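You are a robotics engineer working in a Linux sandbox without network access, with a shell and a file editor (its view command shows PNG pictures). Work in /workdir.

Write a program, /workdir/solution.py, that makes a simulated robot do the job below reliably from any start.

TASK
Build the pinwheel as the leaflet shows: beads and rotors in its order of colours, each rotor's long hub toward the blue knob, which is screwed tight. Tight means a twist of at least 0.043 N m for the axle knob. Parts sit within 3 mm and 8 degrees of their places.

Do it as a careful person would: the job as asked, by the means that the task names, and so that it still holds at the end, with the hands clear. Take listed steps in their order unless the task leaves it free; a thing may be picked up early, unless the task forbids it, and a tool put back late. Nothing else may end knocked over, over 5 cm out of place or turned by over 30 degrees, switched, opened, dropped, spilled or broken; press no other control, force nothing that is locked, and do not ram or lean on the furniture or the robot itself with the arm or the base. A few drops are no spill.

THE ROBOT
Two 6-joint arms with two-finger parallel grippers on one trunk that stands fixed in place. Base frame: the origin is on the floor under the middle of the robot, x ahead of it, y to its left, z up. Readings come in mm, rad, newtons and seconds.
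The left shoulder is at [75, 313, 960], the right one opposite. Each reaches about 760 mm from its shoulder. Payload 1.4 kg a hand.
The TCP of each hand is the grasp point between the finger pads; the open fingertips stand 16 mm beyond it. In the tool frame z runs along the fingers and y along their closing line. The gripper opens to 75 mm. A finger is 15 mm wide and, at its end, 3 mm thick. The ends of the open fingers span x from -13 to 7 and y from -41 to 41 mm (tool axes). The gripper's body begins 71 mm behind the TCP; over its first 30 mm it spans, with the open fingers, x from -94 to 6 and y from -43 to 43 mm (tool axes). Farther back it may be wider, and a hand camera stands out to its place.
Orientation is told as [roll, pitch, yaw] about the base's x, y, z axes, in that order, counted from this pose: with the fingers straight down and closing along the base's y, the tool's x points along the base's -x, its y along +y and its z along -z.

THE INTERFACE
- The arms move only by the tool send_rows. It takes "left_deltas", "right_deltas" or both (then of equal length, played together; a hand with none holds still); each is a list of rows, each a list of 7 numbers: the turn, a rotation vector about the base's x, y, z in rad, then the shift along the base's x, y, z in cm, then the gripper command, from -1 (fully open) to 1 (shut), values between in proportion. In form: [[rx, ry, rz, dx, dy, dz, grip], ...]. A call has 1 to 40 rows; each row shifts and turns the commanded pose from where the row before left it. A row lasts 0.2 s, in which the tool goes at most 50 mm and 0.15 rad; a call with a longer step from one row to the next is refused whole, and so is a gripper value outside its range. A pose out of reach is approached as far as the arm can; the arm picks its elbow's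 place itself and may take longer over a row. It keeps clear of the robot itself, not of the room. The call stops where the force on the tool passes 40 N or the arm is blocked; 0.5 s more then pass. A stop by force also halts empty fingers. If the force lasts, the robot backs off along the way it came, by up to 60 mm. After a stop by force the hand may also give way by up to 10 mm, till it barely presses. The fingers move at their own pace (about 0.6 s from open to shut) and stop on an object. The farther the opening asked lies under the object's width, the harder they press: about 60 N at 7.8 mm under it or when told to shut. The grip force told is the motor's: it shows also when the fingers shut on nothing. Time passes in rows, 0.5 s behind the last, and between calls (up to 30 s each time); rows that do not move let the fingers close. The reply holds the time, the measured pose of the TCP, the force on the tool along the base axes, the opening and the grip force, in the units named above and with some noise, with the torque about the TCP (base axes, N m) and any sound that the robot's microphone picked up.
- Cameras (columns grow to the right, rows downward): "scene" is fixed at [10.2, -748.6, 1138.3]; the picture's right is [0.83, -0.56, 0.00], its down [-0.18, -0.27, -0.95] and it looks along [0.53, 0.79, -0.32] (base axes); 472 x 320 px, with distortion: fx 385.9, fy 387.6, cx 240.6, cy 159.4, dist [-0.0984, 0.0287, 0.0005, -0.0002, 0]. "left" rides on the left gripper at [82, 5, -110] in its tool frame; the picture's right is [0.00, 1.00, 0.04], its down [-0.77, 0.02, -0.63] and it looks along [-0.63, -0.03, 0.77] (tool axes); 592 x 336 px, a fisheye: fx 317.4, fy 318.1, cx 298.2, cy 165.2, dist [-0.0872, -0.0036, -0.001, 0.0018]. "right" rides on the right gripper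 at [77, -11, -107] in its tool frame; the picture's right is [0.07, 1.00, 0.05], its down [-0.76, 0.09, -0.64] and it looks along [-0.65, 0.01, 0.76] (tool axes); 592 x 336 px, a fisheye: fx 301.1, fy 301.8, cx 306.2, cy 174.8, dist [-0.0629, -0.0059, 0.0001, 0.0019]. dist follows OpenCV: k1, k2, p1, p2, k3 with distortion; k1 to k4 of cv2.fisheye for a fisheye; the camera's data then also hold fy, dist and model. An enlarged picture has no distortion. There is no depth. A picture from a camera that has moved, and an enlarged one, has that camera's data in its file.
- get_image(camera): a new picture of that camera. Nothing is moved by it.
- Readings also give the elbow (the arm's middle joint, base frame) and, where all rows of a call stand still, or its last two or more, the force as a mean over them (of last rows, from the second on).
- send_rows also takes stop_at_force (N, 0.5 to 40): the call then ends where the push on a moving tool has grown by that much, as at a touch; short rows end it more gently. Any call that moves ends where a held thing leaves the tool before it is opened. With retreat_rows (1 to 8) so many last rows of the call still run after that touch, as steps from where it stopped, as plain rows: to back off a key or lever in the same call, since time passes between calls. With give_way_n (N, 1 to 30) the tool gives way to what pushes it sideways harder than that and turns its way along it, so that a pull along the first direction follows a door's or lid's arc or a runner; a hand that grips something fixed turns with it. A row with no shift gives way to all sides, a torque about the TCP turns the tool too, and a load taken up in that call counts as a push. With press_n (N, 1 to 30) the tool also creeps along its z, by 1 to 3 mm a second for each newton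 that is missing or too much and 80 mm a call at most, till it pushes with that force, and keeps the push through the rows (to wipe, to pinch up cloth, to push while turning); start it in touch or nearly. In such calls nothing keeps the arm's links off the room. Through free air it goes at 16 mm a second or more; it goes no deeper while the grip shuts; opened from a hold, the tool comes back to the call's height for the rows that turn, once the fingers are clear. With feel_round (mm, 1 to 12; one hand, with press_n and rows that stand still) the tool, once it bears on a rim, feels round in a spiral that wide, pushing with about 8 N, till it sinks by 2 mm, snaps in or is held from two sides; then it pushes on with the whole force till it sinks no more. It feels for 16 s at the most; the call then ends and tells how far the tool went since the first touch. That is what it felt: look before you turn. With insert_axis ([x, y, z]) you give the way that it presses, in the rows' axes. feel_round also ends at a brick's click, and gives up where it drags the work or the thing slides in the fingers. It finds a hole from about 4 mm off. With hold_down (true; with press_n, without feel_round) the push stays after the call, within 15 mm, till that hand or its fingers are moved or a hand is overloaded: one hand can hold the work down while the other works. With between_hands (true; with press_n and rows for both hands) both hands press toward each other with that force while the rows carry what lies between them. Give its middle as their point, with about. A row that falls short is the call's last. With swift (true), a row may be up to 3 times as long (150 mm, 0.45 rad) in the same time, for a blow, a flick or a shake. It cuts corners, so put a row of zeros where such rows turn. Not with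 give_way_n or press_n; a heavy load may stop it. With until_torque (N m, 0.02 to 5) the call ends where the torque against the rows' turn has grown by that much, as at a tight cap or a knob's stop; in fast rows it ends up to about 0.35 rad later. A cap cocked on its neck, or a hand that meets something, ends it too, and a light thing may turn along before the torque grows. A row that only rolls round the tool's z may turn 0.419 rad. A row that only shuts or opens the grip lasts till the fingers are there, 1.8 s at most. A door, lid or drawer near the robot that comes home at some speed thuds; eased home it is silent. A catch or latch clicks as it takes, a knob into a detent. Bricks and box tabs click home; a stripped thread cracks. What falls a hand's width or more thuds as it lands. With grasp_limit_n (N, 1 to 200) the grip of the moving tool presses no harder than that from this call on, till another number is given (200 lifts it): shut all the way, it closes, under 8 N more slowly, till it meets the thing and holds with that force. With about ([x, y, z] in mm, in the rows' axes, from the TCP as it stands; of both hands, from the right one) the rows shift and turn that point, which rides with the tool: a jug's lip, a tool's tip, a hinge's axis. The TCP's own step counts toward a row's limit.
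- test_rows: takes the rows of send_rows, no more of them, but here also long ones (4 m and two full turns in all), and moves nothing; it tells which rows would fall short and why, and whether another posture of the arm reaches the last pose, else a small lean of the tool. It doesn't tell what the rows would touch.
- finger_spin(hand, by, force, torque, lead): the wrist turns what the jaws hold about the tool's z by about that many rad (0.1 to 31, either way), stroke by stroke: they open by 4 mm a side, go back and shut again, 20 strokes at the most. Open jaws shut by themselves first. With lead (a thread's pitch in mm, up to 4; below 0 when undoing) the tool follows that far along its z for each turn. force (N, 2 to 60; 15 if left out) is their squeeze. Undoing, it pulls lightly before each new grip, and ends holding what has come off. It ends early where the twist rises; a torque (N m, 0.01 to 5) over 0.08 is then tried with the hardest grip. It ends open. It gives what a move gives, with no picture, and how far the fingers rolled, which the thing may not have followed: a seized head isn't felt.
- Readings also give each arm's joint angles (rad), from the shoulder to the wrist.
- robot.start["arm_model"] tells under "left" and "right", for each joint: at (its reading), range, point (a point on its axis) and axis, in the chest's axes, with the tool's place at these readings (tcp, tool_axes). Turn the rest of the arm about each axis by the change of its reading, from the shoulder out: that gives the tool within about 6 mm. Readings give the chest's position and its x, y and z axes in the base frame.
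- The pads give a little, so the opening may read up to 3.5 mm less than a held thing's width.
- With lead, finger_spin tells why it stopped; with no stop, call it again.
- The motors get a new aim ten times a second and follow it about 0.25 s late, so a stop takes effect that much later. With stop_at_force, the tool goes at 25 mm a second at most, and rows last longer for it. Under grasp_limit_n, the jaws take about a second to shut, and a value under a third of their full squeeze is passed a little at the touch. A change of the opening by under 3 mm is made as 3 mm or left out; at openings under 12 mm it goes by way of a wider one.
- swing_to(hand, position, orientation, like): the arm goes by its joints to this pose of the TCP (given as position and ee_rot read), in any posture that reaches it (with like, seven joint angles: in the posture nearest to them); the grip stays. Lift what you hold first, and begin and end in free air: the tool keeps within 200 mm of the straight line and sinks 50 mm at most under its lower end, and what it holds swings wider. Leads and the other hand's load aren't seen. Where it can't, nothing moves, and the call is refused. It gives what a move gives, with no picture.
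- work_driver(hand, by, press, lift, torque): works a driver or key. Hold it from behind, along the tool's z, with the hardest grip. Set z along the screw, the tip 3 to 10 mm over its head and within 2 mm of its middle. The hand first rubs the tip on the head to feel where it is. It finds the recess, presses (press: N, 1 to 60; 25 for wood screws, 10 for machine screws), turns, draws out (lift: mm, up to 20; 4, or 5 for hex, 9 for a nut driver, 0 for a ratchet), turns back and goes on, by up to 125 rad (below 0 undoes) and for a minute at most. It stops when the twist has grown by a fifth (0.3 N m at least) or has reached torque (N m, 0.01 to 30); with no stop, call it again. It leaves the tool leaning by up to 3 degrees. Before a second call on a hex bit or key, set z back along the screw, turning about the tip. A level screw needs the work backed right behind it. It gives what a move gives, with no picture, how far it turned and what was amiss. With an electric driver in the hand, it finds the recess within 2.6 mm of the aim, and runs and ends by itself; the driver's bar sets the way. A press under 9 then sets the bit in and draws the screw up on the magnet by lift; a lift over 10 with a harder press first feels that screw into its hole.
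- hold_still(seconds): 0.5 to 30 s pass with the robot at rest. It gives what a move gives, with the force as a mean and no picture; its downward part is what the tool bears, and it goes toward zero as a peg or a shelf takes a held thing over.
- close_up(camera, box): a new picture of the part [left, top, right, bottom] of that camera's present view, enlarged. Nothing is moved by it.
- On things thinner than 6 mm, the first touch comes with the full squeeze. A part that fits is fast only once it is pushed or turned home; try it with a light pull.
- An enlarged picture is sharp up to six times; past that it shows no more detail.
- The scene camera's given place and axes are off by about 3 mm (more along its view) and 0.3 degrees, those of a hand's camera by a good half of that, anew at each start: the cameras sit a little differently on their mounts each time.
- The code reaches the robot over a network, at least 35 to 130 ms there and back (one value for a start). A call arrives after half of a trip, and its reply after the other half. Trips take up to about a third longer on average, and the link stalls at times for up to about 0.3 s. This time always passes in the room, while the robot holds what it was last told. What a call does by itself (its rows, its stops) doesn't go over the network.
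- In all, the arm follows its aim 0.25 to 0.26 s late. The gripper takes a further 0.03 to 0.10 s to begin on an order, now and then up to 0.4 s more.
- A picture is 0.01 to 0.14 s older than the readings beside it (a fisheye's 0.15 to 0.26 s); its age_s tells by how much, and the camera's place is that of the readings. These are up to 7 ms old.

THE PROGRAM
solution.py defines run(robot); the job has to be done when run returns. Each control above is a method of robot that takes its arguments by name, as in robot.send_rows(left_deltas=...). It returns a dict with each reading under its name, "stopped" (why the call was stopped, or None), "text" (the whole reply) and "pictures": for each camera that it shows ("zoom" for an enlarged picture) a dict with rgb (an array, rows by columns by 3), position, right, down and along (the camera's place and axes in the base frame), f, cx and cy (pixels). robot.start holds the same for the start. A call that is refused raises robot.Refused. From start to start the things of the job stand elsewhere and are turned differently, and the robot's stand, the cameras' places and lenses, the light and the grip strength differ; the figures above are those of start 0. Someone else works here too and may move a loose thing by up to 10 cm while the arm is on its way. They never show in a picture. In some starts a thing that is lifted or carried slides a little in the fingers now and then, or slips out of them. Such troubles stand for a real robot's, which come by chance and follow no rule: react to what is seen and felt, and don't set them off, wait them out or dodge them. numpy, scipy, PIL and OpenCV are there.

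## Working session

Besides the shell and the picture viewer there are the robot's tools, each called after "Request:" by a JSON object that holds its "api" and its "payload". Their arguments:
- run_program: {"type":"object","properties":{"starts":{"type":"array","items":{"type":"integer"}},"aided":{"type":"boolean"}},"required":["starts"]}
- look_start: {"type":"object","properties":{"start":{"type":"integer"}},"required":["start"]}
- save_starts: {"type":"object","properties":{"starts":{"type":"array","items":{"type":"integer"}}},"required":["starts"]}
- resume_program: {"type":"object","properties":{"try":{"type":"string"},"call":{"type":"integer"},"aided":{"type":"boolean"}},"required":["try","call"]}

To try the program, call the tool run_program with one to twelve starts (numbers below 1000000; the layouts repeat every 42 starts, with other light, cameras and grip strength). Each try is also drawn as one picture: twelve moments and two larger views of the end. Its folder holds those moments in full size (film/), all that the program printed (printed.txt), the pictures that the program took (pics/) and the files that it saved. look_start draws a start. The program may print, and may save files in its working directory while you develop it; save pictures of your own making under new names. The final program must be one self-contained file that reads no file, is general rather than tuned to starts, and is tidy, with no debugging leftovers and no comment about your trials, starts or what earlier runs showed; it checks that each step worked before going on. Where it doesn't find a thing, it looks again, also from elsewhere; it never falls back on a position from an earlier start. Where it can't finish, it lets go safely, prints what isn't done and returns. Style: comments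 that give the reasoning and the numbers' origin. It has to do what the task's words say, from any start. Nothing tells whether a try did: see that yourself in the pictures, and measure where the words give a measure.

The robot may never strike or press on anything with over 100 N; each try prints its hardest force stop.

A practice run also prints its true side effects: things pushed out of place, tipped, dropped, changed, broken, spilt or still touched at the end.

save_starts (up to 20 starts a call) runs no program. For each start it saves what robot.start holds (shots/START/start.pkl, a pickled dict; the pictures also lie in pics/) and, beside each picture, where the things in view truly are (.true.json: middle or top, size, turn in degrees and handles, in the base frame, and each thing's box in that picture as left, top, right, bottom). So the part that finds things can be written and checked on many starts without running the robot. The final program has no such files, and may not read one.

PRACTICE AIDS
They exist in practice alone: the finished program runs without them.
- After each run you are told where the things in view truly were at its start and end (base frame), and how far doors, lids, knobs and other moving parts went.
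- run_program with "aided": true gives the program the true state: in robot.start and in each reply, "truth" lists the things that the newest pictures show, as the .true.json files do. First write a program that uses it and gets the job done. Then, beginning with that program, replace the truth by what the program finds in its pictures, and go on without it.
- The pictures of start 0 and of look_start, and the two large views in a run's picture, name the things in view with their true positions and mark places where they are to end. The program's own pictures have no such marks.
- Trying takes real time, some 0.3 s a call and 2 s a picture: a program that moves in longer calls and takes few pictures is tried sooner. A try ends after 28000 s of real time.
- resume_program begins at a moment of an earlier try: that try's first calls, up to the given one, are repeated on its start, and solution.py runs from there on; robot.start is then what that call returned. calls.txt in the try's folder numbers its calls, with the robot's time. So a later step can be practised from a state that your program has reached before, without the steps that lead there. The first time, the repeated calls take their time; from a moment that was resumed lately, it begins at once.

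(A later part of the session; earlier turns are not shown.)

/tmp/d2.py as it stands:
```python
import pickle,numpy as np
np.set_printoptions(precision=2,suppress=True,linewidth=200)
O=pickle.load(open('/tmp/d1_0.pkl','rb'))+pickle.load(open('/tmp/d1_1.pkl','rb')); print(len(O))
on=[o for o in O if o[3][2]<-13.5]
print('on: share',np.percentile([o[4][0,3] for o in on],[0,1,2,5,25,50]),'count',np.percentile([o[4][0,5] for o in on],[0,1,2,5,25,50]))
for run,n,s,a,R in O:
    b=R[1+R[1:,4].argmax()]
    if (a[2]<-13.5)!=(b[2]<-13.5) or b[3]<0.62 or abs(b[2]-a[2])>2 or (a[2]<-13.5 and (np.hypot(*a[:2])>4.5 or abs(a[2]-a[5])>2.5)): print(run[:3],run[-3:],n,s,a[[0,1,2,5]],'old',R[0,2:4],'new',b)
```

```bash
cd /workdir && cat src/c_fit.py && sed -n 1,330p src/d_things.py
```

```text
# ---------------------------------------------------------------- fitting outlines to pictures
#
# An outline is a list of edges. An edge is (pieces, seen, cue): pieces are short runs of five
# points each, seen tells how many of each piece's two faces look at the camera (2: a crease,
# which may be too faint to find), and cue is the way that the colour is expected to change from
# the outside to the inside (ANY: any way). Edges run anticlockwise round their inside.

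ALONG = np.linspace(0.1, 0.9, 5)
ANY, DARKER = np.zeros(3), np.array([-1.0, 0, 0])


def line(a, b, n, seen=True, cue=ANY):
    t = ((np.arange(n)[:, None] + ALONG) / n)[..., None]
    return np.asarray(a) * (1 - t) + np.asarray(b) * t, np.broadcast_to(seen, n), cue


class Probe:
    """What one view shows across each piece of an outline, and how the pieces move in it
    when the parameters change (in units of their spread)."""

    def __init__(self, view, outline, x, spread, most):
        def pixels(at):
            edges = outline(at, view)
            return view.project(np.concatenate([e[0] for e in edges])), edges

        u, edges = pixels(x)
        cue = np.concatenate([np.broadcast_to(e[2], (len(e[0]), 3)) for e in edges])
        run = u[:, -1] - u[:, 0]
        seen = np.concatenate([e[1] for e in edges])
        keep = (seen > 0) & view.inside(u, 3).all(1) & (np.hypot(*run.T) > 0.5)
        keep &= ~view.hidden(np.concatenate([e[0][:, 2] for e in edges]))
        u, cue, self.plain = u[keep], cue[keep], seen[keep] == 1
        self.u, self.normal = u, unit(run[keep]) @ np.array([[0.0, -1.0], [1.0, 0.0]])
        self.slope = np.zeros((len(u), len(x)))
        for i in np.flatnonzero(spread):
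            moved = pixels(x + 0.01 * spread * np.eye(len(x))[i])[0][keep]
            self.slope[:, i] = ((moved - u)[:, 2] * self.normal).sum(1) / 0.01
        self.reach = most
        self.strength = np.zeros((len(u), 2 * most + 1))
        self.sharp = self.strength
        if not len(u):
            return
        across = np.arange(-most, most + 1)[:, None]
        rgb = view.sample(u[:, :, None] + across * self.normal[:, None, None]).mean(1)
        change = ndimage.gaussian_filter1d(colour_axes(rgb), 1.0, axis=1, order=1) * [1, 1.5, 1.5]
        size = np.linalg.norm(change, axis=2)
        agree = np.einsum("nwc,nc->nw", change, cue) / (size * np.linalg.norm(cue, axis=1)[:, None] + 1e-9)
        size = size * np.where(cue.any(1)[:, None], np.clip(4 * agree, 0, 1), 1)
        # Saturating, so that one glaring edge of something else can't outvote many faint true ones.
        self.strength = size / (size + 0.04)
        self.sharp = np.linalg.norm(ndimage.gaussian_filter1d(rgb, 1.0, axis=1, order=1), axis=2)

    def nearest(self, width):
        """For each piece: how far off the best edge near it is (pixels), and its strength."""
        s, n = self.sharp, np.arange(len(self.u))
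        offset = np.arange(1 - self.reach, self.reach)
        peak = (s[:, 1:-1] >= s[:, :-2]) & (s[:, 1:-1] > s[:, 2:])
        merit = peak * self.strength[:, 1:-1] * np.exp(-0.5 * (offset / width) ** 2)
        k = merit.argmax(1)
        a, b, c = s[n, k], s[n, k + 1], s[n, k + 2]
        fine = np.clip(0.5 * (c - a) / np.maximum(2 * b - a - c, 1e-6), -0.5, 0.5)
        return offset[k] + fine, (peak * self.strength[:, 1:-1])[n, k]


def search(probes, offset):
    """The change of parameters that lays most pieces on edges: random trials, narrowed round
    the best ones while the edges' blur is taken back."""
    strength = np.concatenate([p.strength for p in probes])
    slope = np.concatenate([p.slope for p in probes])
    reach, rows = probes[0].reach, np.arange(len(slope))
    random = np.random.default_rng(0)
    # Directions of the parameters, ranked by how many pixels they move the outline.
    _, gain, ways = np.linalg.svd(np.vstack([slope / np.sqrt(len(slope)), 1e-6 * np.eye(slope.shape[1])]),
                                  full_matrices=False)
    best = np.zeros((1, slope.shape[1]))
    blur = max(gain[0] / 4, 1.0)
    step = np.ones(len(gain))
    for blur in np.r_[np.geomspace(blur, 1.0, 6), 1.0]:
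        shape = -np.abs(np.arange(-int(2 * blur), int(2 * blur) + 1)) / (4 * blur)
        soft = ndimage.grey_dilation(strength, structure=shape[None], mode="constant")
        trials = best[random.integers(len(best), size=2500)] + (random.normal(size=(2500, len(gain))) * step) @ ways
        trials = np.vstack([best, trials])
        at = np.clip(np.rint(trials @ slope.T).astype(int) + reach, 0, 2 * reach)
        score = soft[rows, at].sum(1) / max(len(rows), 1) - 0.004 * ((trials + offset) ** 2).sum(1)
        best = trials[np.argsort(-score)[:40]]
        step = np.minimum(0.5, 0.6 * blur / gain)
    return best[0]


class Fit:
    """Fits outline(x, view) to the views, from x = 0 with the given spread per parameter.
    Gives x, and the share of the plain pieces that lie within so many pixels of an edge."""

    def __init__(self, outline, spread, views, within):
        spread, d = np.asarray(spread, float), np.zeros(len(spread))

        def probe(most):
            return [Probe(v, outline, d * spread, spread, most) for v in views]

        self.x, self.share, self.shares, self.score = d, 0.0, [0.0] * len(views), 0.0
        self.probes = probe(2)
        slope = np.concatenate([p.slope for p in self.probes])
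        self.count = len(slope)
        if self.count < 6:
            return
        most = int(np.clip(3 * norm(slope).max(), 8, 200))
        for _ in range(2):
            d = d + search(probe(most), d)
        for width in (2.5, 1.5, 1.2):
            self.probes = probe(8)
            slope = np.concatenate([p.slope for p in self.probes])
            off, strength = (np.concatenate(a) for a in zip(*[p.nearest(width) for p in self.probes]))
            step = np.zeros(len(d))
            for scale in (2 * width, width, 0.6 * width, 0.5 * width):
                weight = 8 * strength / (1 + ((off - slope @ step) / scale) ** 2) ** 2
                normal = slope.T @ (slope * weight[:, None]) + np.eye(len(d))
                step = np.linalg.solve(normal, slope.T @ (weight * off) - d)
            d = d + step
        on_edge = (np.abs(off - slope @ step) < within) & (strength > 0.2)
        self.x = d * spread
        self.on_edge = np.split(on_edge, np.cumsum([len(p.u) for p in self.probes])[:-1])
        self.shares = [hit[p.plain].sum() / max(p.plain.sum(), 6) for hit, p in zip(self.on_edge, self.probes)]
        plain = np.concatenate([p.plain for p in self.probes])
        self.share, self.score = on_edge[plain].sum() / max(plain.sum(), 6), (on_edge * strength).sum() / max(len(on_edge), 1)


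# ---------------------------------------------------------------- the things
# Sizes are measured from close-ups, for a kit of scale 1; the kit's real scale comes out of the
# calibration. Each part's origin is the middle of the face that goes on first, with z
# pointing into the part, so every part is fitted by a move along its own -z.

# How a colour differs from its likely surroundings, in the terms of colour_axes.
CUES = {"green": (0, -1, 0.2), "orange": (0, 1, 0.5), "white": (1, -0.6, -0.6), "yellow": (0, 0, 1),
        "blue": (0, -0.3, -1), "brown": (-1, 1, 0), None: (0, 0, 0)}
# The last two of those axes for each plastic at its palest. Glare makes orange as good as yellow.
TINTS = {"green": (-0.35, 0.4), "orange": (0.2, 0.5), "yellow": (0.2, 0.5), "white": (0, 0.08), "blue": (0, -0.34)}

# How far the tool may lean in a grip at the table: one way the fingers' heels come down to it,
# the other way the camera.
LEANS = np.array([-32, -26, -20, -14, -7, 0, 10, 20, 28, 35, 41, 46, 49]) * DEG


def lathe(pose, profile, eye, cue=ANY, n=20):
    """The edges of a convex turned body. profile lists (radius, height) from the rim of the
    bore in the bottom round to that in the top; a radius of 0 means no bore."""
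    e = pose.inv()(eye)
    r, z = np.transpose(profile)
    out, up = unit(np.c_[np.diff(z), -np.diff(r)]).T
    turn = (np.arange(n)[:, None] + ALONG) * 2 * np.pi / n
    spokes = direction(turn)
    facing = out[:, None] * (spokes[:, 2] @ e - r[:-1, None]) + (up * (e[2] - z[:-1]))[:, None] > 0
    edges = []
    for i in np.flatnonzero(r):
        ring = pose(spokes * r[i] + z[i] * Z)
        if i in (0, len(r) - 1):
            edges.append((ring, facing[-1], DARKER) if i else (ring, facing[0], -DARKER))
        else:
            edges.append((ring, 1 * facing[i] + facing[i - 1], np.outer(1.0 * facing[i] - facing[i - 1], cue)))
    for i in np.flatnonzero(np.diff(z) > 2):
        graze = (r[i] - up[i] * (e[2] - z[i]) / out[i]) / (np.hypot(e[0], e[1]) + 1e-9)
        for side in (1, -1):
            spoke = direction(heading(e) + side * np.arccos(np.clip(graze, -1, 1)))
            edges.append(line(pose(spoke * r[i] + z[i] * Z), pose(spoke * r[i + 1] + z[i + 1] * Z),
                              int(2.2 * np.sqrt(z[i + 1] - z[i])), abs(graze) < 1, side * np.array(cue)))
    return edges


def cuboid(pose, half, height, rounding, eye, cue=ANY, across=5, up=5):
    """The edges of an upright square prism, half as wide as given."""
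    h, low, high = half - rounding, rounding, height - rounding
    edges = []
    for k in range(4):
        side = pose @ Pose(rot(Z, k * np.pi / 2))
        e = side.inv()(eye)
        for a, b, n, next_face in (((h, h, high), (h, -h, high), across, Z), ((h, -h, low), (h, h, low), across, -Z),
                                   ((h, h, low), (h, h, high), up, Y)):
            facing, beyond = (e - a) @ X > 0, (e - a) @ next_face > 0
            way = 1.0 * facing - beyond
            out = rounding * unit(way * np.cross(np.subtract(b, a), e - a) if way else X + next_face)
            edges.append(line(side(a + out), side(b + out), n, 1 * facing + beyond, way * np.array(cue)))
    return edges


def ring(radius, height, n=24, turn=0.0):
    return direction(turn + np.arange(n) * 2 * np.pi / n) * radius + height * Z


def border(half_x, half_y, height, off, nx, ny):
    """Points just inside a rectangle's sides, and their partners just outside."""
    x, y = (np.linspace(off - half, half - off, n) for half, n in ((half_x, nx), (half_y, ny)))
    on = np.vstack([np.outer(x, X) + half_y * Y, np.outer(y, Y) + half_x * X])
    out = np.repeat([Y, X], [nx, ny], 0) * off
    return [np.vstack([p, -p]) + height * Z for p in (on - out, on + out)]


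class Thing:
    scale = 1.0     # of the whole kit
    sides = 36      # as good as round
    squeeze = 30    # N
    stroke = 0, 0   # how far the hand must be able to turn it in its place, back and on
    colour = None
    turns, spans = (0.0,), (None,)  # the turns about the upright and the sizes in which it is looked for
    raised = 3.0    # how far over the table it is looked for: parts lie on it or in a tray
    swell = 0.0     # by what share blur and shine may change its width in a picture
    roughness = 1.2     # by how many pixels its edges may miss the outline in a close-up
    # How far it may be off its believed pose, in its own axes: where it lies, and in the fingers.
    lying_spread, held_spread = (2.5, 2.5, 0.7, 0.005, 0.005, 0), (3, 3, 3, 0.03, 0.03, 0)
    sights = -0.1, 0.6  # from where its fitting is best watched: sines of the angle over the host's mouth

    def __init__(self, pose, colour=None):
        self.pose = pose
        self.colour = colour or self.colour
        self.cue = np.array(CUES[self.colour], float)

    def __str__(self):
        return f"{self.colour or 'wooden'} {type(self).__name__.lower()}"

    width = property(lambda self: 2 * self.radius * self.scale)

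    def spins(self):
        """The turns about its z after which it fits its place as before."""
        return Pose(rot(Z, np.arange(self.sides) * 2 * np.pi / self.sides))

    def alike(self, pose):
        """The poses that mean the same as this one where it lies."""
        return pose @ self.spins()

    def resting(self):
        """Its pose when it lies ready on the origin."""
        return Pose()

    def lies(self):
        """The poses in which it may be found there, the likeliest first."""
        return [self.resting()]

    def plugged(self):
        """A copy of the part that looks as it does on its host."""
        return copy.copy(self)

    def points(self, pose=None):
        return (pose or self.pose)(np.vstack(self.bodies()) * self.scale)

    def focus(self):
        """What a close-up of it has to take in."""
        return self.pose(self.bodies()[0] * self.scale)

    def solids(self, pose=None):
        return [hull((pose or self.pose)(body * self.scale)) for body in self.bodies()]

    def fit(self, views, spread, wobble=0.0, pivot=Pose()):
        """The fit of its outline, from its believed pose; the spread is about the pivot, in its own
        frame. Each view may be off sideways by wobble. The new pose, and how far the outline lies
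        off it in each view, are kept in the fit."""
        def pose(x):
            return self.pose @ pivot.nudged(x) @ pivot.inv()

        def shift(x, view):
            return view.pose.R[:, :2] @ x[7 + 2 * views.index(view):][:2]

        def outline(x, view):
            return self.edges(pose(x).shifted(shift(x, view)) @ Pose(np.diag(1 + x[6] * (X + Y))), view.pose.p)

        fit = Fit(outline, [*spread, self.swell] + [wobble] * 2 * len(views), views, self.roughness)
        fit.pose, fit.shifts = pose(fit.x), [shift(fit.x, view) for view in views]
        return fit

    def is_seen(self, fit, views):
        """The thing itself gives shares of 0.6 to 1, and anything else hardly 0.5."""
        return fit.share > 0.55 and min(fit.shares) > 0.45

    def grips(self):
        """Poses of the tool in its frame, and what speaks against each. The fingers come from its
        top, leaning about their closing line, and end grip_height over its bottom."""
        x = 5 * np.sin(LEANS)
        height = self.grip_height + (6 - abs(x)) * abs(np.sin(LEANS))
        grips = Pose(rot(Y, np.pi - LEANS), np.outer(height, Z)) @ Pose(p=-np.outer(x, X) - 16 * Z)
        return grips, LEANS ** 2


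class Turned(Thing):
    swell = 0.012

    def __init_subclass__(cls):
        cls.radius, cls.height = np.max(cls.profile, 0)

    def edges(self, pose, eye):
        """A white side in the shade may be darker than what is behind it."""
        return lathe(pose, np.array(self.profile) * self.scale, eye, ANY if self.colour == "white" else self.cue)

    def plugged(self):
        """Its bore is filled, and other colours are behind it."""
        part = super().plugged()
        part.profile, part.cue = ((0, 0), *self.profile[1:-1], (0, self.height)), ANY
        return part

    def is_seen(self, fit, views):
        """Parts of one shape differ in their colour only. Top or side may glare, but not both."""
        tints = []
        for view in views:
            facing = heading(fit.pose.inv()(view.pose.p)) + np.linspace(-0.9, 0.9, 24)
            for spots in ring(0.75 * self.radius, self.height), 0.85 * self.radius * direction(facing) + 0.7 * self.height * Z:
                tints.append(np.median(colour_axes(view.sample(view.project(fit.pose(spots * self.scale)))), 0)[1:])
        tint = max(tints, key=norm)
        return super().is_seen(fit, views) and min(TINTS.values(), key=lambda t: norm(t - tint)) == TINTS[self.colour]

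    def bodies(self):
        return [drum(self.radius, 0, self.height)]

    def marks(self):
        return [(ring(0.7 * self.radius, 0.75 * self.height), ring(self.radius + 5, 0.75 * self.height), self.cue)]


class Bead(Turned):
    profile = (8.78, 0), (12.55, 0), (16.4, 6.15), (16.4, 22.8), (12.55, 28.95), (8.78, 28.95)
    grip_height = 7.0


class Spacer(Turned):
    colour = "yellow"
    profile = (3.28, 0), (6.9, 0), (7.7, 0.8), (7.7, 8.05), (6.9, 8.85), (3.28, 8.85)
    grip_height, sights = 1.2, (-0.6, -0.05)

    def marks(self):
        """Yellower, but not redder as orange is."""
        return [(inner, outer, (0, -0.7, 1)) for inner, outer, _ in super().marks()]


class Knob(Turned):
    colour, stroke, roughness = "blue", (-30 * DEG, 60 * DEG), 3     # it is ribbed
    profile = (2.5, 0), (11.6, 0), (12.9, 1.5), (12.55, 12.4), (11.55, 13.4), (0, 13.4)
    grip_height, sights = 2.5, (-0.52, -0.12)


class Rotor(Turned):
    profile = (3.28, 0), (8.9, 0), (9.65, 0.75), (9.65, 24.4), (8.9, 25.15), (3.28, 25.15)
    grip_height = 13.5      # just over the blades' roots
    sights = -0.75, -0.33   # from the side, the blades hide the hub's end
    span, spans = 67.0, (38.0, 52.5, 67.0)      # radius over the blades; the largest until it is measured
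    turns = np.arange(0, 60, 5) * DEG
    lying_spread = 2.5, 2.5, 1, 0.04, 0.04, 0   # a blade may lie on a rim

    def edges(self, pose, eye):
        """The near end of the hub. Blades of the same colour lie behind it and hide the rest."""
        k = self.scale
        if dot(eye - pose.p, pose.z) > 0:
            pose = pose @ Pose(rot(X, np.pi), self.height * k * Z)
        return lathe(pose, np.array(self.profile) * k, eye)[:3 if self.profile[0][0] else 2]

    def bodies(self):
        return [drum(self.radius, 0, self.height), drum(self.span, 0, 13)]

    def marks(self):
        """Each of the six blades against the gap at its side and the ground beyond its tip."""
        inner = [ring(r * self.span * self.scale, 7, 6) for r in (0.5, 0.8, 0.88)]
        outer = [ring(r * self.span * self.scale, 7, 6, turn * DEG) for r, turn in ((0.8, 30), (1.15, 0), (1.08, 0))]
        return [(np.vstack(inner), np.vstack(outer), self.cue)]


class Stick(Thing):
    sides, squeeze = 4, 60
    radius, height, swell = 5.75, 183.25, 0.02
    # Its rounded edges show its roll only to 3 degrees; the pads and the hole set it better than that.
    lying_spread, held_spread = (2, 2, 2.5, 0.015, 0.02, 0), (3, 3, 1.5, 0.03, 0.03, 0)
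    standing_spread, sights = (1, 1, 0.7, 0.012, 0.012, 0), (0.25, 0.8)
    turns = np.arange(0, 180, 2.5) * DEG

    def marks(self):
        return [(*border(self.height * self.scale / 2, self.radius, 16, 3.5, 14, 4), (1, -1, 0))]

    def alike(self, pose):
        """With its x side up, and either end as its bottom."""
        pose = (pose @ self.spins())[(pose @ self.spins()).x[:, 2].argmax()]
        return pose @ Pose(rot(X, [0, np.pi]), [0 * Z, self.height * self.scale * Z])

    def resting(self):
        return Pose(rot(Y, -np.pi / 2), np.array([self.height / 2, 0, self.radius]) * self.scale)

    def mouth(self, pose=None):
        return (pose or self.pose) @ Pose(p=self.height * self.scale * Z)

    def edges(self, pose, eye):
        return cuboid(pose, self.radius * self.scale, self.height * self.scale, 0.7, eye, across=3, up=30)

    def fit(self, views, spread, *more):
        """Where it hovers over the foot, the hole's rim or the wood's grain may pass for its end.
        A fit that starts higher up then has fewer misses."""
        fits = [super().fit(views, spread, *more)]
        if spread is self.held_spread and not views[0].hidden(self.pose(-6 * Z)):
            fits.append(Thing.fit(Stick(self.pose @ Pose(p=4 * Z)), views, spread, *more))
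        return max(fits, key=lambda fit: fit.share)

    def is_seen(self, fit, views):
        """Where it has been pushed along its length, most of it still fits, but more a little farther on."""
        shifts = (-20, 20) if abs(fit.pose.z[2]) < 0.5 else ()
        farther = (Stick(fit.pose @ Pose(p=shift * Z)).fit(views, (1, 1, 0, 0.005, 0.005, 0), 0.7) for shift in shifts)
        return super().is_seen(fit, views) and all(f.score * f.count < fit.score * fit.count for f in farther)

    def bodies(self):
        return [corners((-self.radius, -self.radius, 0), (self.radius, self.radius, self.height))]

    def grips(self):
        """Across its x side, with the camera toward either end; the fingers stop short of its far side."""
        lean, end, height = (a.ravel() for a in np.meshgrid(LEANS, (0, np.pi), (55, 85, 115, 150)))
        across = Pose(rot(Y, np.pi / 2) @ rot(Z, end), np.outer(height, Z) + np.outer(6 * abs(np.sin(lean)) - 5.3, X))
        return across @ Pose(rot(Y, np.pi - lean)) @ Pose(p=-16 * Z), lean ** 2 + abs(height - 85) / 100


class Block(Thing):
    """The axle block; its axle runs along x."""
    sides, squeeze, colour = 1, 60, "brown"
    radius, height = 12.6, 29.05
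    axle_height, axle_end, grip_height = 17.4, 115.5, 7.0
    lying_spread, held_spread = (2.5, 2.5, 0.7, 0.005, 0.015, 0.02), (3, 3, 3, 0.03, 0.03, 0.02)
    standing_spread = 2.5, 2, 0.7, 0.01, 0.015, 0.015
    bare = shaft = 102.9    # how much of the axle no part covers yet, and its whole length
    thread = (0, -9), (2.35, -9), (2.35, -1.2), (1.3, 0), (0, 0)
    turns = np.arange(0, 360, 3) * DEG

    def marks(self):
        """Even where its top glares, the cube is more purple than the tray's wood, and the steel is bluer."""
        axle = np.repeat(np.outer(np.linspace(20, 110, 10), X), 2, 0) + 20 * Z
        return [(ring(7, 24), ring(22, 24), (-0.3, 1, -1)), (axle, axle + np.outer([7, -7] * 10, Y), (0, -0.5, -1))]

    def resting(self):
        """Off its fork it tips over the cube's edge until the axle's end is down."""
        edge = Pose(p=self.radius * self.scale * X)
        return edge @ Pose(rot(Y, 8.45 * DEG)) @ edge.inv()

    def lies(self):
        return [Pose(), self.resting()]

    def focus(self):
        return self.points()

    def mouth(self, pose=None):
        return (pose or self.pose) @ Pose(rot(Y, np.pi / 2), np.array([self.axle_end, 0, self.axle_height]) * self.scale)

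    def edges(self, pose, eye):
        k, tip = self.scale, self.mouth(pose)
        shaft = np.array([(0, -self.bare), (2.85, -self.bare), (2.85, -10.5), (0, -10.5)])
        return (cuboid(pose, self.radius * k, self.height * k, 0.3, eye, self.cue)
                + lathe(tip, np.array(self.thread) * k, eye, n=10)[2:] + lathe(tip, shaft * k, eye)[2:])

    def is_seen(self, fit, views):
        """By cube and thread alone: the polished shaft mirrors the tray, and may not show against it."""
        ends = Block(fit.pose)
        ends.bare = 11
        return super().is_seen(ends.fit(views, np.zeros(6), 0.7), views)

    def bodies(self):
        return [corners((-self.radius, -self.radius, 0), (self.radius, self.radius, self.height)),
                corners((0, -2.9, self.axle_height - 2.9), (self.axle_end, 2.9, self.axle_height + 2.9))]

    def grips(self):
```

```bash
cd /workdir && cat /tmp/d1.py && python /tmp/d2.py
```

```text
exec(open('/tmp/deep.py').read())
out=[]
for run,n,s,room,blk,t,a,V in deeps('05[5678]_start*',int(sys.argv[1]),2):
    V=[v.amended(t) for v in V]; rest=blk.pose; sway=np.multiply(blk.standing_spread,[2,1,0.3,1,1,1]); R=[]
    foot=room.built[0]; ax=blk.mouth().z; edge=Pose(p=foot.pose.p-30*Z-53*unit(ax*[1,1,0]))
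    def rec(f): R.append([*blk.mouth(f.pose).inv()(t.pose.p),f.share,f.score,f.count,*f.shares])
    rec(blk.fit(V,sway,0.3))
    for push in 0,8,16:
        blk.pose=rest.shifted(-push*ax); rec(blk.fit(V,(2.5,2,1.0,0.01,0.03,0.02),0.3))
    out.append((run,n,s,a,np.array(R)))
pickle.dump(out,open(f'/tmp/d1_{sys.argv[1]}.pkl','wb'))
277
on: share [0.44 0.47 0.52 0.61 0.75 0.84] count [ 9.   17.75 21.5  29.5  56.25 79.  ]
055 126 635 9 [  0.3  -1.1 -17.7 -18.1] old [-18.44   0.93] new [ -0.83  -4.06 -15.54   0.74   0.54  19.     0.57   0.83]
055 133 589 8 [ -0.2   2.5 -19.7 -18.4] old [-19.87   0.63] new [ 5.47 -3.93 -4.72  0.74  0.56 86.    0.79  0.7 ]
055 141 576 9 [ -0.6  -0.2 -17.3 -17. ] old [-17.22   0.52] new [ -3.36   0.09 -16.95   0.6    0.54  75.     0.69   0.56]
056 186 522 7 [  4.5  -0.2 -17.  -18.4] old [-15.93   0.73] new [  2.5   -1.54 -15.89   0.73   0.61  45.     0.     0.73]
056 186 556 8 [ -0.8   0.1 -15.3 -17.6] old [-15.57   0.53] new [  2.33   0.21 -15.6    0.55   0.49  43.     0.33   0.57]
056 186 594 9 [  0.7  -2.5 -15.7 -18.7] old [-16.08   0.89] new [  2.16  -0.23 -16.     0.91   0.72  53.     0.33   0.91]
057 214 493 8 [  2.8  -0.4 -18.3 -18.1] old [-22.01   0.47] new [-1.46  0.13 -1.98  0.64  0.46 46.    0.69  0.61]
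057 220 504 7 [ -1.9   0.1 -18.9 -17.6] old [-18.43   0.57] new [  0.57   0.88 -18.41   0.57   0.51  45.     0.     0.57]
057 220 554 8 [  4.4   1.3 -19.2 -19.2] old [-15.87   0.73] new [  0.88   0.51 -15.96   0.78   0.61  63.     0.93   0.73]
057 220 590 9 [ -0.6   1.1 -17.6 -17.9] old [-18.57   0.6 ] new [-3.44  4.69 -1.24  0.65  0.47 40.    0.89  0.57]
058 210 591 9 [ -0.5   4.9 -16.  -18.1] old [-15.98   0.61] new [  2.22  -1.74 -16.05   0.61   0.5   63.     0.59   0.62]
058 219 630 7 [ -0.9  -0.8 -18.3 -18.3] old [-18.3    0.62] new [ -0.44   1.93 -10.76   0.72   0.59  80.     0.82   0.69]
058 219 669 8 [ -0.8   2.4 -15.7 -19.6] old [-15.78   0.76] new [  4.69  -3.09 -15.69   0.76   0.64  86.     0.77   0.76]
058 219 732 9 [ -5.9  -1.8 -14.  -18.1] old [-13.14   0.67] new [  6.78   1.47 -13.14   0.67   0.66  45.     0.     0.67]
058 229 519 8 [  0.7   1.4 -15.2 -18.3] old [-15.65   0.94] new [ -0.57  -2.79 -15.45   0.94   0.77  81.     0.88   0.96]
055 132 596 6 [ -0.1   5.1 -15.2 -16.8] old [-15.45   0.84] new [  0.31  -4.9  -15.45   0.84   0.72  77.     0.95   0.8 ]
055 132 637 7 [ -1.1  -2.6 -15.6 -18.3] old [-16.36   0.67] new [  0.16   2.8  -16.38   0.67   0.56  70.     0.64   0.68]
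055 143 450 7 [ -2.1   0.5 -10.5 -17.5] old [-10.03   0.5 ] new [  0.68  -0.84 -10.06   0.53   0.38  39.     0.33   0.5 ]
056 171 492 5 [  1.2  -0.6 -10.5 -15.1] old [-9.91  0.83] new [ 0.55  2.25  0.39  0.85  0.69 92.    0.7   0.91]
056 173 481 6 [  0.3   1.3 -15.2 -18.3] old [-15.78   0.84] new [  0.69  -2.43 -15.92   0.85   0.66 100.     0.77   0.89]
056 173 564 8 [ -0.3   1.  -17.6 -17.6] old [-17.52   0.62] new [ -3.57  -2.11 -18.05   0.59   0.45  79.     0.83   0.5 ]
056 179 466 6 [ -0.3  -1.3 -13.6 -17.7] old [-13.33   0.69] new [  0.17  -0.46 -13.26   0.71   0.58  80.     0.62   0.76]
056 179 500 7 [ -0.2  -0.  -21.3 -17.7] old [-20.8    0.56] new [ -3.12   1.43 -20.6    0.67   0.52  15.     0.     0.67]
056 179 537 8 [  0.6   0.3 -19.5 -19. ] old [-19.5    0.47] new [  0.09  -0.47 -19.49   0.48   0.39  63.     0.64   0.43]
056 187 513 7 [ -1.2   1.  -22.5 -19.1] old [-22.86   0.75] new [  0.39   0.09 -22.77   0.73   0.52  67.     0.95   0.63]
057 211 584 9 [ -0.4  -0.5 -18.3 -18.3] old [-18.23   0.44] new [ -0.79  -0.99 -18.23   0.49   0.44  44.     1.     0.39]
057 215 605 9 [  0.4  -4.8 -17.7 -18.1] old [-16.42   0.73] new [  1.35  -1.05 -16.52   0.95   0.73  46.     0.     0.95]
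058 216 540 8 [  0.5  -4.9 -19.3 -18.6] old [-19.95   0.76] new [ -0.45   0.49 -19.23   0.84   0.68  75.     0.8    0.85]
058 221 572 9 [ -0.3   0.5 -16.7 -19.5] old [-16.8    0.94] new [  2.64  -1.33 -16.77   0.94   0.79  39.     0.82   0.98]
058 225 368 5 [  0.6  -0.5 -16.9 -17. ] old [-19.16   0.56] new [ -0.04  -0.64 -19.21   0.6    0.39  78.     0.95   0.49]
058 225 460 7 [ -1.2  -2.6 -27.9 -17.1] old [-27.43   0.48] new [ 1.41  1.42 -2.22  0.68  0.53 76.    0.7   0.66]
058 227 500 8 [ -1.4   1.  -10.2 -17.3] old [-10.08   0.53] new [  1.37   0.37 -10.07   0.53   0.44  35.     0.     0.53]
058 259 583 7 [  1.6  -5.2 -19.7 -19. ] old [-19.47   0.89] new [  1.08  -4.49 -18.35   0.95   0.79  89.     1.     0.93]
058 259 620 8 [ -1.    2.3 -19.5 -18. ] old [-19.02   0.54] new [  1.11  -2.9  -18.98   0.58   0.48  56.     0.9    0.5 ]
```

```bash
cd /workdir && cat src/e_arm.py | sed -n 95,286p; grep -n "heard" dev/hooks.py; cd runs; for d in 05[3-8]_start*; do awk -v d=$d '/CHECKPOINT/{s=$NF} /heard/{print d, s, $0}' $d/log.txt; done | cut -c1-150 | awk '{print $2}' | sort | uniq -c
```

```text
        self.offset = np.r_[0, errors[12:]]

    def true(self, read, slack):
        return read + self.offset + sag(read) - PLAY * slack

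    def tool(self, q):
        return self.base @ links(q)[3]

    def joints(self, tool):
        return joints_for(self.base.inv() @ tool)

    def levers(self, q, point):
        """How a point of the tool's frame moves with each joint, mm per rad."""
        moved = self.tool(q + 1e-4 * np.eye(7, 6, -1))(point)
        return (moved[1:] - moved[0]) / 1e-4

    def leeway(self, q):
        """How far the joint nearest to an end of its range is from it."""
        return np.minimum(q - self.offset - LOW, HIGH - q + self.offset).min(-1)

    q = property(lambda self: self.true(self.read, self.slack) - SAG * self.load)
    pose = property(lambda self: self.tool(self.q))

    # ------------------------------------------------------------ its body

    def balls(self, q, width, load=None):
        """Balls (x, y, z, radius) that cover the arm; load is points that ride with the tool."""
        upper, fore, knuckle, tool = (self.base @ link for link in links(q))
        finger = np.vstack([rod((4.5, 1.7, 14), (-5, 1.7, 14), 2, 4), rod((3.5, 2.7, 7), (-10, 2.7, 7), 3, 4),
                            rod((2, 4.5, -3), (-17, 4.5, -3), 5, 3), rod((0, 7, -18), (-29, 7, -18), 8, 3),
                            rod((-2, 11, -36), (-44, 11, -36), 12, 3), rod((-4, 14, -60), (-82, 14, -60), 15, 5)])
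        finger[:, 1] += width / 2
        plate = np.c_[corners((-76, -36, -80), (-12, 36, -80))[::2], np.full(4, 22)]
        plate = np.vstack([plate, rod((-80, 0, -80), (-8, 0, -80), 17, 2)])
        hand = np.vstack([finger, finger * [1, -1, 1, 1], plate, rod((-44, 0, -102), (-44, 0, -170), (42, 36), 3),
                          rod((0, 0, -118), self.mount.p - 8 * self.mount.z, (12, 20), 5)]
                         + ([] if load is None else [np.c_[load, np.zeros(len(load))]]))
        parts = ((tool, hand), (knuckle, np.array([(0, 0, 0, 48), (40, 0, 45, 38), (74, 0, 60, 42)])),
                 (fore, np.vstack([(0, 0, 0, 55), rod((50, 0, 58), (200, 0, 60), 40, 4)])),
                 (upper, rod((0, 0, 150), (0, 0, 210), 45, 2)))
        return np.concatenate([frame(b[:, :3]) for frame, b in parts], -2), np.concatenate([b[:, 3] for _, b in parts])

    def screens(self, tool):
        """The fingers and the hand, as solids that block a view."""
        finger = FINGER + Y * self.width / 2
        bodies = finger, finger * [1, -1, 1], corners((-94, -45, -85), (6, 45, -66)), drum(30, -190, -85) - 44 * X
        return [hull(tool(body)) for body in bodies]

    def bulk(self):
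        """What blocks the other camera's view: the hand, and this camera on its bracket."""
        camera, root = self.mount(corners((-13, -13, -24), (13, 13, 2))), corners((0, -5, -123), (5, 5, -113))
        return self.screens(self.pose) + [hull(self.pose(np.vstack([camera, root])))]

    # ------------------------------------------------------------ moving

    def take(self, reply):
        tool = Pose(Rotation.from_euler("xyz", reply[self.side + "_ee_rot"]).as_matrix() @ rot(Y, np.pi),
                    reply[self.side + "_position"])
        read = joints_for(self.stand.inv() @ tool)
        self.slack = np.clip(self.slack + (read - self.read) / 0.004, -1, 1)
        self.read, self.width = read, reply[self.side + "_gripper_width"]
        self.moment, self.posture = np.array(reply[self.side + "_moment"]), list(reply[self.side + "_joint angles"])
        if self.held:
            self.held.pose = self.pose @ self.grasp

    def free_joints(self):
        """Rows don't move an arm that has been pushed past the end of a joint's range; a swing does."""
        self.aim = np.clip(self.aim, LOW + 0.01, HIGH - 0.01)
        tool = self.stand @ links(self.aim)[3]
        angles = Rotation.from_matrix(tool.R @ rot(Y, np.pi)).as_euler("xyz")
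        self.take(self.robot.swing_to(hand=self.side, position=tool.p.tolist(), orientation=angles.tolist(), like=self.posture))

    def send(self, aims, **options):
        """One row for each set of aimed joints. Tells why the robot stopped, if it did."""
        if np.maximum(LOW - self.aim, self.aim - HIGH).max() > 0.01:
            self.free_joints()
        poses = links(np.vstack([self.aim, np.clip(aims, LOW, HIGH)]))[3]
        poses.p = poses.p.round(1)  # the robot rounds each shift so, and the errors would add up
        steps = poses[:-1].step_to(poses[1:])
        rows = np.c_[steps[:, 3:], steps[:, :3] / 10, np.full(len(steps), np.clip(1 - self.opening / 37.5, -1, 1))]
        for i in range(0, len(rows), 40):
            reply = self.robot.send_rows(**{self.side + "_deltas": rows[i:i + 40].tolist()}, **options)
            self.take(reply)
            stopped = reply["stopped"] or (FELL_SHORT if "out of reach" in reply["text"] else None)
            # After either the robot mostly aims at where it is.
            self.aim = self.read if stopped else np.clip(aims[:i + 40][-1], LOW, HIGH)
            if self.held and self.width < self.held.width - 7:
                thing, self.held = self.held, None
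                raise Lost(f"the {thing} slipped out of the fingers")
            if stopped:
                return stopped

    def follow(self, path, pace=1.0, free=True, **options):
        """Along a path of joints, eased in and out, at that share of the top speed. Each motor is
        aimed ahead by its friction; free moves tell how well that worked."""
        path = np.vstack([self.q, path])
        path = np.vstack([np.linspace(a, b, 12, endpoint=False) for a, b in zip(path, path[1:])] + [path[-1]])
        tool = links(path)[3]
        steps = tool[:-1].step_to(tool[1:])
        rows = np.max([norm(steps[:, :3]) / 36, norm(steps[:, 3:]) / 0.1, np.abs(np.diff(path, axis=0)).max(1) / 0.1], 0)
        time = np.r_[0, np.cumsum(rows + 1e-9)] / pace
        speed = np.r_[0.3, 0.7, np.ones(int(time[-1]) - 1), 0.7, 0.3] if time[-1] > 2 else np.ones(int(time[-1]) + 1)
        at = np.r_[0, np.cumsum(speed)] / speed.sum() * time[-1]
        path = np.transpose([np.interp(at, time, joint) for joint in path.T])
        wanted = path - self.offset - sag(path - self.offset)
        aims, way, slack = [], np.zeros(6), self.slack
        for before, after in zip(wanted, wanted[1:]):
            way = np.clip(way + (after - before) / 0.002, -1, 1)
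            slack = np.clip(slack + (after - before) / (0.004 - PLAY), -1, 1)
            aims.append(after + PLAY * slack + LAG * way + self.bias)
        self.load = np.zeros(6)
        stopped = self.send(self.eased(aims), **options)
        if free and not stopped:
            self.bias += 0.3 * np.clip(wanted[-1] + PLAY * slack - self.read, -0.02, 0.02)
            if norm(links(self.aim)[3].p - links(self.read)[3].p) > MOST_LAG:   # so the robot aims elsewhere
                self.aim, self.bias = self.read + LAG * way, np.zeros(6)
        return stopped

    def eased(self, aims):
        """After a hard push the aim lies far from the arm; this leads back to it in short rows."""
        n = int(np.abs(aims[0] - self.aim).sum() / 0.08)
        return np.vstack([np.linspace(self.aim, aims[0], n + 2)[1:-1], aims])

    def slide(self, tool, pace=0.3, free=True, **options):
        """In a straight line to this pose."""
        pose = self.pose
        return self.follow(self.joints(pose.stepped(np.outer(np.arange(1, 7) / 6, pose.step_to(tool)))), pace, free, **options)

    def nudge(self, point, to, pace=0.2, free=True, **options):
        """Takes a point of the tool's frame to a place by the three big joints alone: the wrist's
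        joints stick and slip, so they are best left standing in fine work."""
        q = self.q
        for _ in range(3):
            q[:3] += np.linalg.solve(self.levers(q, point)[:3].T, to - self.tool(q)(point))
        return self.follow(q, pace, free, **options)

    def creep(self, point, shifts):
        """Like nudge, but by a row for each shift from the present aim, so that the friction stays
        taken up as it is."""
        steps = np.linalg.solve(self.levers(self.q, point)[:3].T, shifts.T).T
        return self.send(self.aim + np.c_[steps, 0 * steps])

    def settle(self, tool, point=(0, 0, 0), within=1.0, turn=1.2 * DEG):
        for _ in range(6):
            if norm(self.pose.step_to(tool)[3:]) > turn:
                self.slide(tool)
                turn *= 1.3
            elif norm(self.pose(point) - tool(point)) > within:
                self.nudge(point, tool(point))
            else:
                break

    def lean(self, tool, point, force):
        """Aims each motor beyond this pose by what it takes to put that force on the point. Just
        aiming deeper would fold the soft wrist instead."""
        q = self.joints(tool)
        self.load = self.levers(q, point) @ force / 1000
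        bend = self.load / STIFFNESS
        aim = q - (self.q - self.read) + bend + LAG * np.tanh(bend / LAG) + self.bias
        return self.send(np.linspace(self.aim, aim, int(np.abs(aim - self.aim).sum() / 0.04) + 3)[1:])

    def grip(self, opening, **options):
        self.opening = opening
        self.send([self.aim], **options)

    # ------------------------------------------------------------ its camera

    def sees(self, points, margin):
        """Which of these points, in its camera's axes, are in the picture and not behind its own fingers."""
        inside = self.lens.inside(self.lens.project(points, Pose()), margin)
        return inside & ~Solids(self.screens(self.mount.inv())).hide(np.zeros(3), points)

    def picture(self, around=None, margin=6):
        """The whole view, or a close-up that takes in the given points."""
        time.sleep(0.4)     # pictures are up to 0.26 s old, and must show the arm at rest
        if around is None:
            view = View(self.robot.get_image(camera=self.side)["pictures"][self.side])
        else:
            u = self.lens.project(around, self.pose @ self.mount)
            # Close-ups are square, and six times is as sharp as they get.
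            half = np.clip(np.ptp(u, axis=0).max() / 2 + margin, self.lens.size[0] / 12, self.lens.size[1] / 2)
            middle = np.clip((u.min(0) + u.max(0)) / 2, half, self.lens.size - half)
            box = np.rint(np.r_[middle - half, middle + half]).astype(int).tolist()
            view = View(self.robot.close_up(camera=self.side, box=box)["pictures"]["zoom"])
        view.arm, view.slack = self, self.slack
        view.read = joints_for(self.stand.inv() @ view.told @ self.told_mount.inv())
        self.place(view)
        return view

    def place(self, view):
        tool = self.tool(self.true(view.read, view.slack))
        view.pose, view.screens = tool @ self.mount, self.screens(tool)
      1 [835
      2 s10
      1 s7
      1 s9
```

```bash
cd /workdir && cat src/h_handle.py src/j_survey.py
```

```text
# ---------------------------------------------------------------- picking and putting

HOVER = 45      # height from which a thing is looked at last and taken; over all that lies round it
MARGIN = 5.5    # between each open finger and the thing
DETOUR = 2.5    # as much strain as it is worth to put a thing down and take it anew


def strain(room, arm, thing, grips, places):
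    """For each grip and each column of places, how hard it is for the arm to hold the thing at all
    of that column: near the end of a joint's range, stretched out or close to something.
    Infinite where it can't."""
    shut, opened = (room.gauge(arm, [thing], thing.width + 2 * margin) for margin in (0, MARGIN))
    q = arm.joints(places[:, None] @ grips[:, None])
    leeway = arm.leeway(q).min(0)
    cost = np.where(leeway > 0.03, 0.02 / leeway ** 2 + 3 * np.clip(1.1 - q[..., 2].min(0), 0, 1), np.inf)
    for at in q:
        fine = np.isfinite(cost)
        if fine.any():
            gap = opened(at[fine])
            # The balls stand up to 4 mm proud of the real hand, and places are known to 2 mm. So a
            # slight overlap is a last resort, as long as the fingers don't close into it.
            bearable = (gap > -6) & (shut(at[fine]) > np.minimum(gap, 0) - 1)
            cost[fine] += np.where(bearable, 4 / np.maximum(gap, 1) + 3 * np.maximum(1 - gap, 0), np.inf)
    return cost


def along(poses, way, distances):
    """A row of the poses for each distance."""
    return poses[None].shifted(np.reshape(distances, (-1, 1, 1)) * way)


class Choice:
    """Per arm and grip, the easiest column of the places: its strain and its first pose."""

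    def __init__(self, room, thing, places):
        self.grips, dislike = thing.grips()
        cost = np.array([strain(room, arm, thing, self.grips, places) for arm in room.arms])
        self.cost, self.poses = cost.min(2) + dislike / 2, places[0, cost.argmin(2)]

    @classmethod
    def lying(cls, room, thing, pose, drawback=0.0):
        choice = cls(room, thing, along(thing.alike(pose), Z, [0, HOVER]))
        choice.cost += drawback
        return choice

    def to(self, other):
        return (self.cost + other.cost).min()


def free_spots(room, thing):
    """Poses all over the table in which the thing could lie, each the roomiest for 60 mm round,
    and what speaks against each."""
    n = 6000
    places = np.c_[RANDOM.uniform(215, 560, n), RANDOM.uniform(-450, 450, n), np.zeros(n)]
    places[:, 2] = room.floor(places)
    poses = Pose(rot(Z, RANDOM.uniform(-np.pi, np.pi, n)), places) @ thing.resting()
    # The table's edge isn't known, but there is table between the trays and for 160 mm round the foot.
    sure = np.vstack([room.built[0].pose(ring(160, 0))] + [tray.points() for tray in room.all(Tray)])
    table = Solids([hull(np.vstack([sure - 500 * Z, sure + 500 * Z]))])
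    poses = poses[table.distance(poses(thing.pose.inv()(thing.focus()))).max(1) < -10]
    others = Solids([s for t in room.things if t is not thing for s in t.solids()])
    points = outline_points(thing, poses)
    points[..., 2] = room.table + 8     # a level at which rims and rests are met
    gap, spots = others.distance(points).min(1), []
    while gap.max() > 6:
        i = gap.argmax()
        spots.append((poses[i], max(25 - gap[i], 0) / 10))
        gap[norm(poses.p - poses.p[i]) < 60] = 0
    return spots


def look_at(room, arm, thing, wider=1):
    """Corrects the thing's pose by a close-up from where the camera is, if that shows it."""
    views = [room.picture(arm, thing.focus(), [thing], 18 * wider)]
    fit = thing.fit(views, np.multiply(thing.lying_spread, [wider, wider, 1, 1, 1, wider]))
    if thing.is_seen(fit, views):
        thing.pose = fit.pose
        return True
    return False


def seize(room, arm, thing, grip, way):
    """Closes the fingers on the thing, coming from that way."""
    tool = thing.pose @ grip
    if norm(arm.pose.p - tool.p - way) > 15:
        room.go(arm, arm.joints(tool.shifted(way)))
    arm.grip(thing.width + 2 * MARGIN)
    arm.slide(tool.shifted(25 * unit(way)))
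    arm.settle(tool.shifted(25 * unit(way)), 16 * Z, 1.5)
    stopped = arm.slide(tool, 0.2, False)
    for _ in range(2):
        if not stopped and norm(arm.pose(16 * Z) - tool(16 * Z)) > 1.2:
            stopped = arm.nudge(16 * Z, tool(16 * Z), free=False)
    arm.grip(0, grasp_limit_n=thing.squeeze)
    if not -4.5 < arm.width - thing.width < 1.5:    # the pads give by up to 3.5 mm
        arm.grip(max(arm.width, thing.width) + 2 * MARGIN)
        arm.slide(tool.shifted(way), free=False)
        raise Lost(f"the fingers missed the {thing}")
    arm.held, arm.grasp = thing, arm.pose.inv() @ thing.pose
    arm.grasp = arm.grasp.shifted(-Y * (arm.grasp @ grip).p[1])     # the jaws have centred it


def pick(room, thing, here, there):
    """Takes the thing in the way that suits both choices best. Gives the arm, and the pose there."""
    best = np.unravel_index((here.cost + there.cost).argmin(), here.cost.shape)
    arm, grip, thing.pose = room.arms[best[0]], here.grips[best[1]], here.poses[best]
    room.make_way(arm)
    arm.opening = 60
    hover = (thing.pose @ grip).shifted(HOVER * Z)
    hidden = Solids(room.solids([thing])).hide((hover @ arm.mount).p, thing.focus()).mean() > 0.3
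    size = norm(np.ptp(thing.focus(), axis=0))  # from the hover, the camera takes in about 165 mm
    for from_above, wider in (hidden or size > 165, 1), (True, 2.5):
        if not (from_above and room.look_from(arm, thing.focus(), Z, 0.25, 150 + size / 2, [thing])):
            room.go(arm, arm.joints(hover))
        if look_at(room, arm, thing, wider):
            break
    else:
        raise Lost(f"the {thing} isn't where it was")
    # The pads are wide enough to take a thing a little off their middle, which helps next to a rim.
    grips = along(grip, np.cross(grip.y, thing.pose.R[2]), [0, -2.5, 2.5])[:, 0]
    gaps = room.gauge(arm, [thing], thing.width + 2 * MARGIN)(arm.joints(thing.pose @ grips))
    grip = grips[np.minimum(gaps, 6).argmax()]
    seize(room, arm, thing, grip, HOVER * Z)
    arm.slide((thing.pose @ grip).shifted(HOVER * Z), free=False)
    return arm, there.poses[best]


def let_go(arm, thing, way):
    arm.held = None
    arm.grip(thing.width + 2 * MARGIN)
    arm.slide(arm.pose.shifted(way), 0.4, False)


def put(room, arm, pose):
    thing, tool = arm.held, pose @ arm.grasp.inv()
    room.go(arm, arm.joints(tool.shifted(HOVER * Z)))
    arm.slide(tool, 0.2, False)
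    let_go(arm, thing, HOVER * Z)
    thing.pose = pose


def fetch(room, thing, there):
    """Gives the arm that holds the thing in a grip with which it can take it there. Where no grip
    suits both ends well, the thing is first moved to a spot from which one does."""
    here = Choice.lying(room, thing, thing.pose)
    if here.to(there) > here.cost.min() + there.cost.min() + DETOUR:
        spots = [Choice.lying(room, thing, *spot) for spot in free_spots(room, thing)]
        spot = min(spots, key=lambda s: here.to(s) + s.to(there), default=here)
        if spot.to(there) + here.to(spot) - here.cost.min() < here.to(there) - 0.5:
            put(room, *pick(room, thing, here, spot))
            here = spot
    if not np.isfinite(here.to(there)):
        raise NoWay(f"no grip suits the {thing}")
    return pick(room, thing, here, there)[0]


# ---------------------------------------------------------------- finding things

def overview(room, arm, low, high):
    """Pictures that between them show that part of the table, from near and from above where the arm can."""
    points = RANDOM.uniform([*low, room.table + 10], [*high, room.table + 10], (250, 3))
    q = RANDOM.uniform([-1.3, -0.4, 0.9, 0.7, -0.6, -1.9], [1.3, 1.0, 2.0, 1.45, 0.6, 1.9], (2500, 6))
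    q = q[np.abs((arm.tool(q) @ arm.mount).p[:, 2] - room.table - 340) < 70]
    q = q[room.gauge(arm)(q) > 35]
    camera = arm.tool(q) @ arm.mount
    seen = camera.inv()(points)
    shown = arm.sees(seen, 20) & (unit(seen)[..., 2] > 0.65)
    # A spot is shown the better the more pixels it gets; 1 is straight down from 400 mm.
    quality = shown * np.minimum(400 ** 2 * (camera.p[:, 2:] - room.table) / norm(seen) ** 3, 1)
    need, stops, views = np.ones(len(points)), [], []
    while len(stops) < 7 and (need ** 2).mean() > 0.015:
        best = (quality @ need ** 2).argmax()
        need *= 1 - 0.75 * quality[best]
        stops.append(q[best])
        quality[best] = 0
    while stops:
        if room.go_to_first(arm, [stops.pop(int(norm(stops - arm.q).argmin()))]) is not None:
            views.append(room.picture(arm, without=room.things))
    return views


def side_of(room, arm):
    """Two corners of the arm's side of the table, from the foot to the end of its reach."""
    x, y, _ = room.all(Foot)[0].pose.p
    out = y + arm.outward * 620
    return np.array([(170, min(y, out)), (x + 310, max(y, out))])


def try_places(room, thing, flat, count):
    """The free places at which the map shows the thing best; it is given the size seen there."""
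    found = []
    for span in thing.spans:
        thing.span = span
        found += [(score, span, pose) for score, pose in flat.matches(thing.marks(), thing.turns, room.table + thing.raised)]
    others = Solids([s for t in room.things if t is not thing and not isinstance(t, Tray) for s in t.solids()])
    found = [f for f in sorted(found, key=lambda f: -f[0]) if f[0] > 0.3 and others.distance(f[2].p + [4 * Z, 10 * Z]).min() > 0
             and (thing.raised or room.floor(f[2].p) == room.table)]
    for _, thing.span, pose in found[:count]:
        yield Pose(pose.R, [*pose.p[:2], room.floor(pose.p) if thing.raised else room.table])


def find_large(room, thing, flat):
    """For things that the overview shows well enough."""
    for thing.pose in try_places(room, thing, flat, 4):
        fit = thing.fit(flat.views[-7:], thing.lying_spread, 1.0)
        if fit.share > 0.6:
            thing.pose, thing.span = fit.pose, thing.span and thing.span * (1 + fit.x[6])
            return True
    return False


def fit_lying(thing, place, views):
    """The best fit among the ways that it may lie in at this place, and the place that this implies."""
    fits = []
    for lie in thing.lies():
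        thing.pose = place @ lie
        fits.append((thing.fit(views, np.multiply(thing.lying_spread, 2), 0.7), lie))
    fit, lie = max(fits, key=lambda pair: pair[0].score)
    found = fit.pose @ lie.inv()
    return fit, Pose(rot(Z, heading(found.x)), [*found.p[:2], place.p[2]])


def find_part(room, arm, thing, flat):
    """A place counts if the part's outline fits close-ups from two sides."""
    for place in try_places(room, thing, flat, 4):
        thing.pose = place @ thing.lies()[0]
        views, back, focus = [], heading(arm.stand.p - place.p), thing.focus()
        for side in (-1, 1):
            if not room.look_from(arm, focus, direction(back + side, 62 * DEG), 0.25, 190, room.all(Tray) + [thing]):
                break
            views.append(room.picture(arm, focus, [thing], 25))
            fit, place = fit_lying(thing, place, views)
            if not thing.is_seen(fit, views):
                break
        else:
            thing.pose, thing.spans = fit.pose, [thing.span]
            return True
    return False


def survey(room):
    """Each arm looks over its own side, first for what belongs there, and then for whatever is
    still missing. Large things come first, since bits of them may look like the small ones."""
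    colours = "green", "white", "orange"
    left = [Leaflet(Pose()), StickTray(Pose()), Stick(Pose()), *(Bead(Pose(), c) for c in colours), Block(Pose()),
            Spacer(Pose()), Spacer(Pose())]
    right = [left[0], Tray(Pose()), *(Rotor(Pose(), c) for c in colours), Knob(Pose())]
    views = []
    for arm, wanted in zip(room.arms * 3, [left, right] + [left + right[2:], right + left[2:]] * 2):
        wanted = [thing for thing in wanted if thing not in room.things]
        if not wanted:
            continue
        room.make_way(arm)
        low, high = side_of(room, arm)
        fine = Map(overview(room, arm, low, high), low, high, 2)
        views += fine.views
        coarse = Map(views, low - (0, 250), high + (0, 250), 4)
        for thing in wanted:
            if find_part(room, arm, thing, fine) if thing.raised else find_large(room, thing, coarse):
                room.things.append(thing)
            if room.all(Leaflet):
                room.unknown = [room.layer(35)]
    missing = [str(thing) for thing in left + right[1:] if thing not in room.things]
    if missing:
        raise Trouble("not found: " + ", ".join(missing))


def find_again(room, thing):
    """Looks round the place where it was, and then over the whole table."""
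    near = min(room.arms, key=lambda arm: norm(arm.stand.p - thing.pose.p))
    was, middle = thing.pose, thing.points().mean(0)[:2]
    for arm, bounds in [(near, (middle - 190, middle + 190))] + [(arm, side_of(room, arm)) for arm in (near, room.other(near))]:
        room.make_way(arm)
        if find_part(room, arm, thing, Map(overview(room, arm, *bounds), *bounds, 2)):
            return
    thing.pose = was
    raise Trouble(f"the {thing} is nowhere to be seen")


def read_leaflet(room):
    """The colours of the beads from the bottom up, and of the rotors from the block outward."""
    leaflet = room.all(Leaflet)[0]
    spots = leaflet.on_sheet(Leaflet.beads + Leaflet.rotors, leaflet.pose)
    for arm in room.arms * 2:
        room.make_way(arm)
        if not room.look_from(arm, spots, (leaflet.pose @ leaflet.sheet).z, 0.25, 350, [leaflet], 30):
            continue
        pose = leaflet.fit([room.picture(arm, without=[leaflet])], leaflet.lying_spread).pose
        view, orders = room.picture(arm, spots, margin=25), []
        for places, radius in ((Leaflet.beads, 2.5), (Leaflet.rotors, 4)):
            patches = [leaflet.on_sheet(place + ring(radius, 0)[:, :2], pose) for place in places]
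            # Of the three colours, green is the least red and orange the most, by over 0.25 each.
            red = colour_axes(view.sample(view.project(patches)))[..., 1].mean(1)
            if np.diff(np.sort(red)).min() > 0.12:
                orders.append([("green", "white", "orange")[rank] for rank in red.argsort().argsort()])
        if len(orders) == 2:
            return orders
    raise Trouble("the leaflet can't be read")
```

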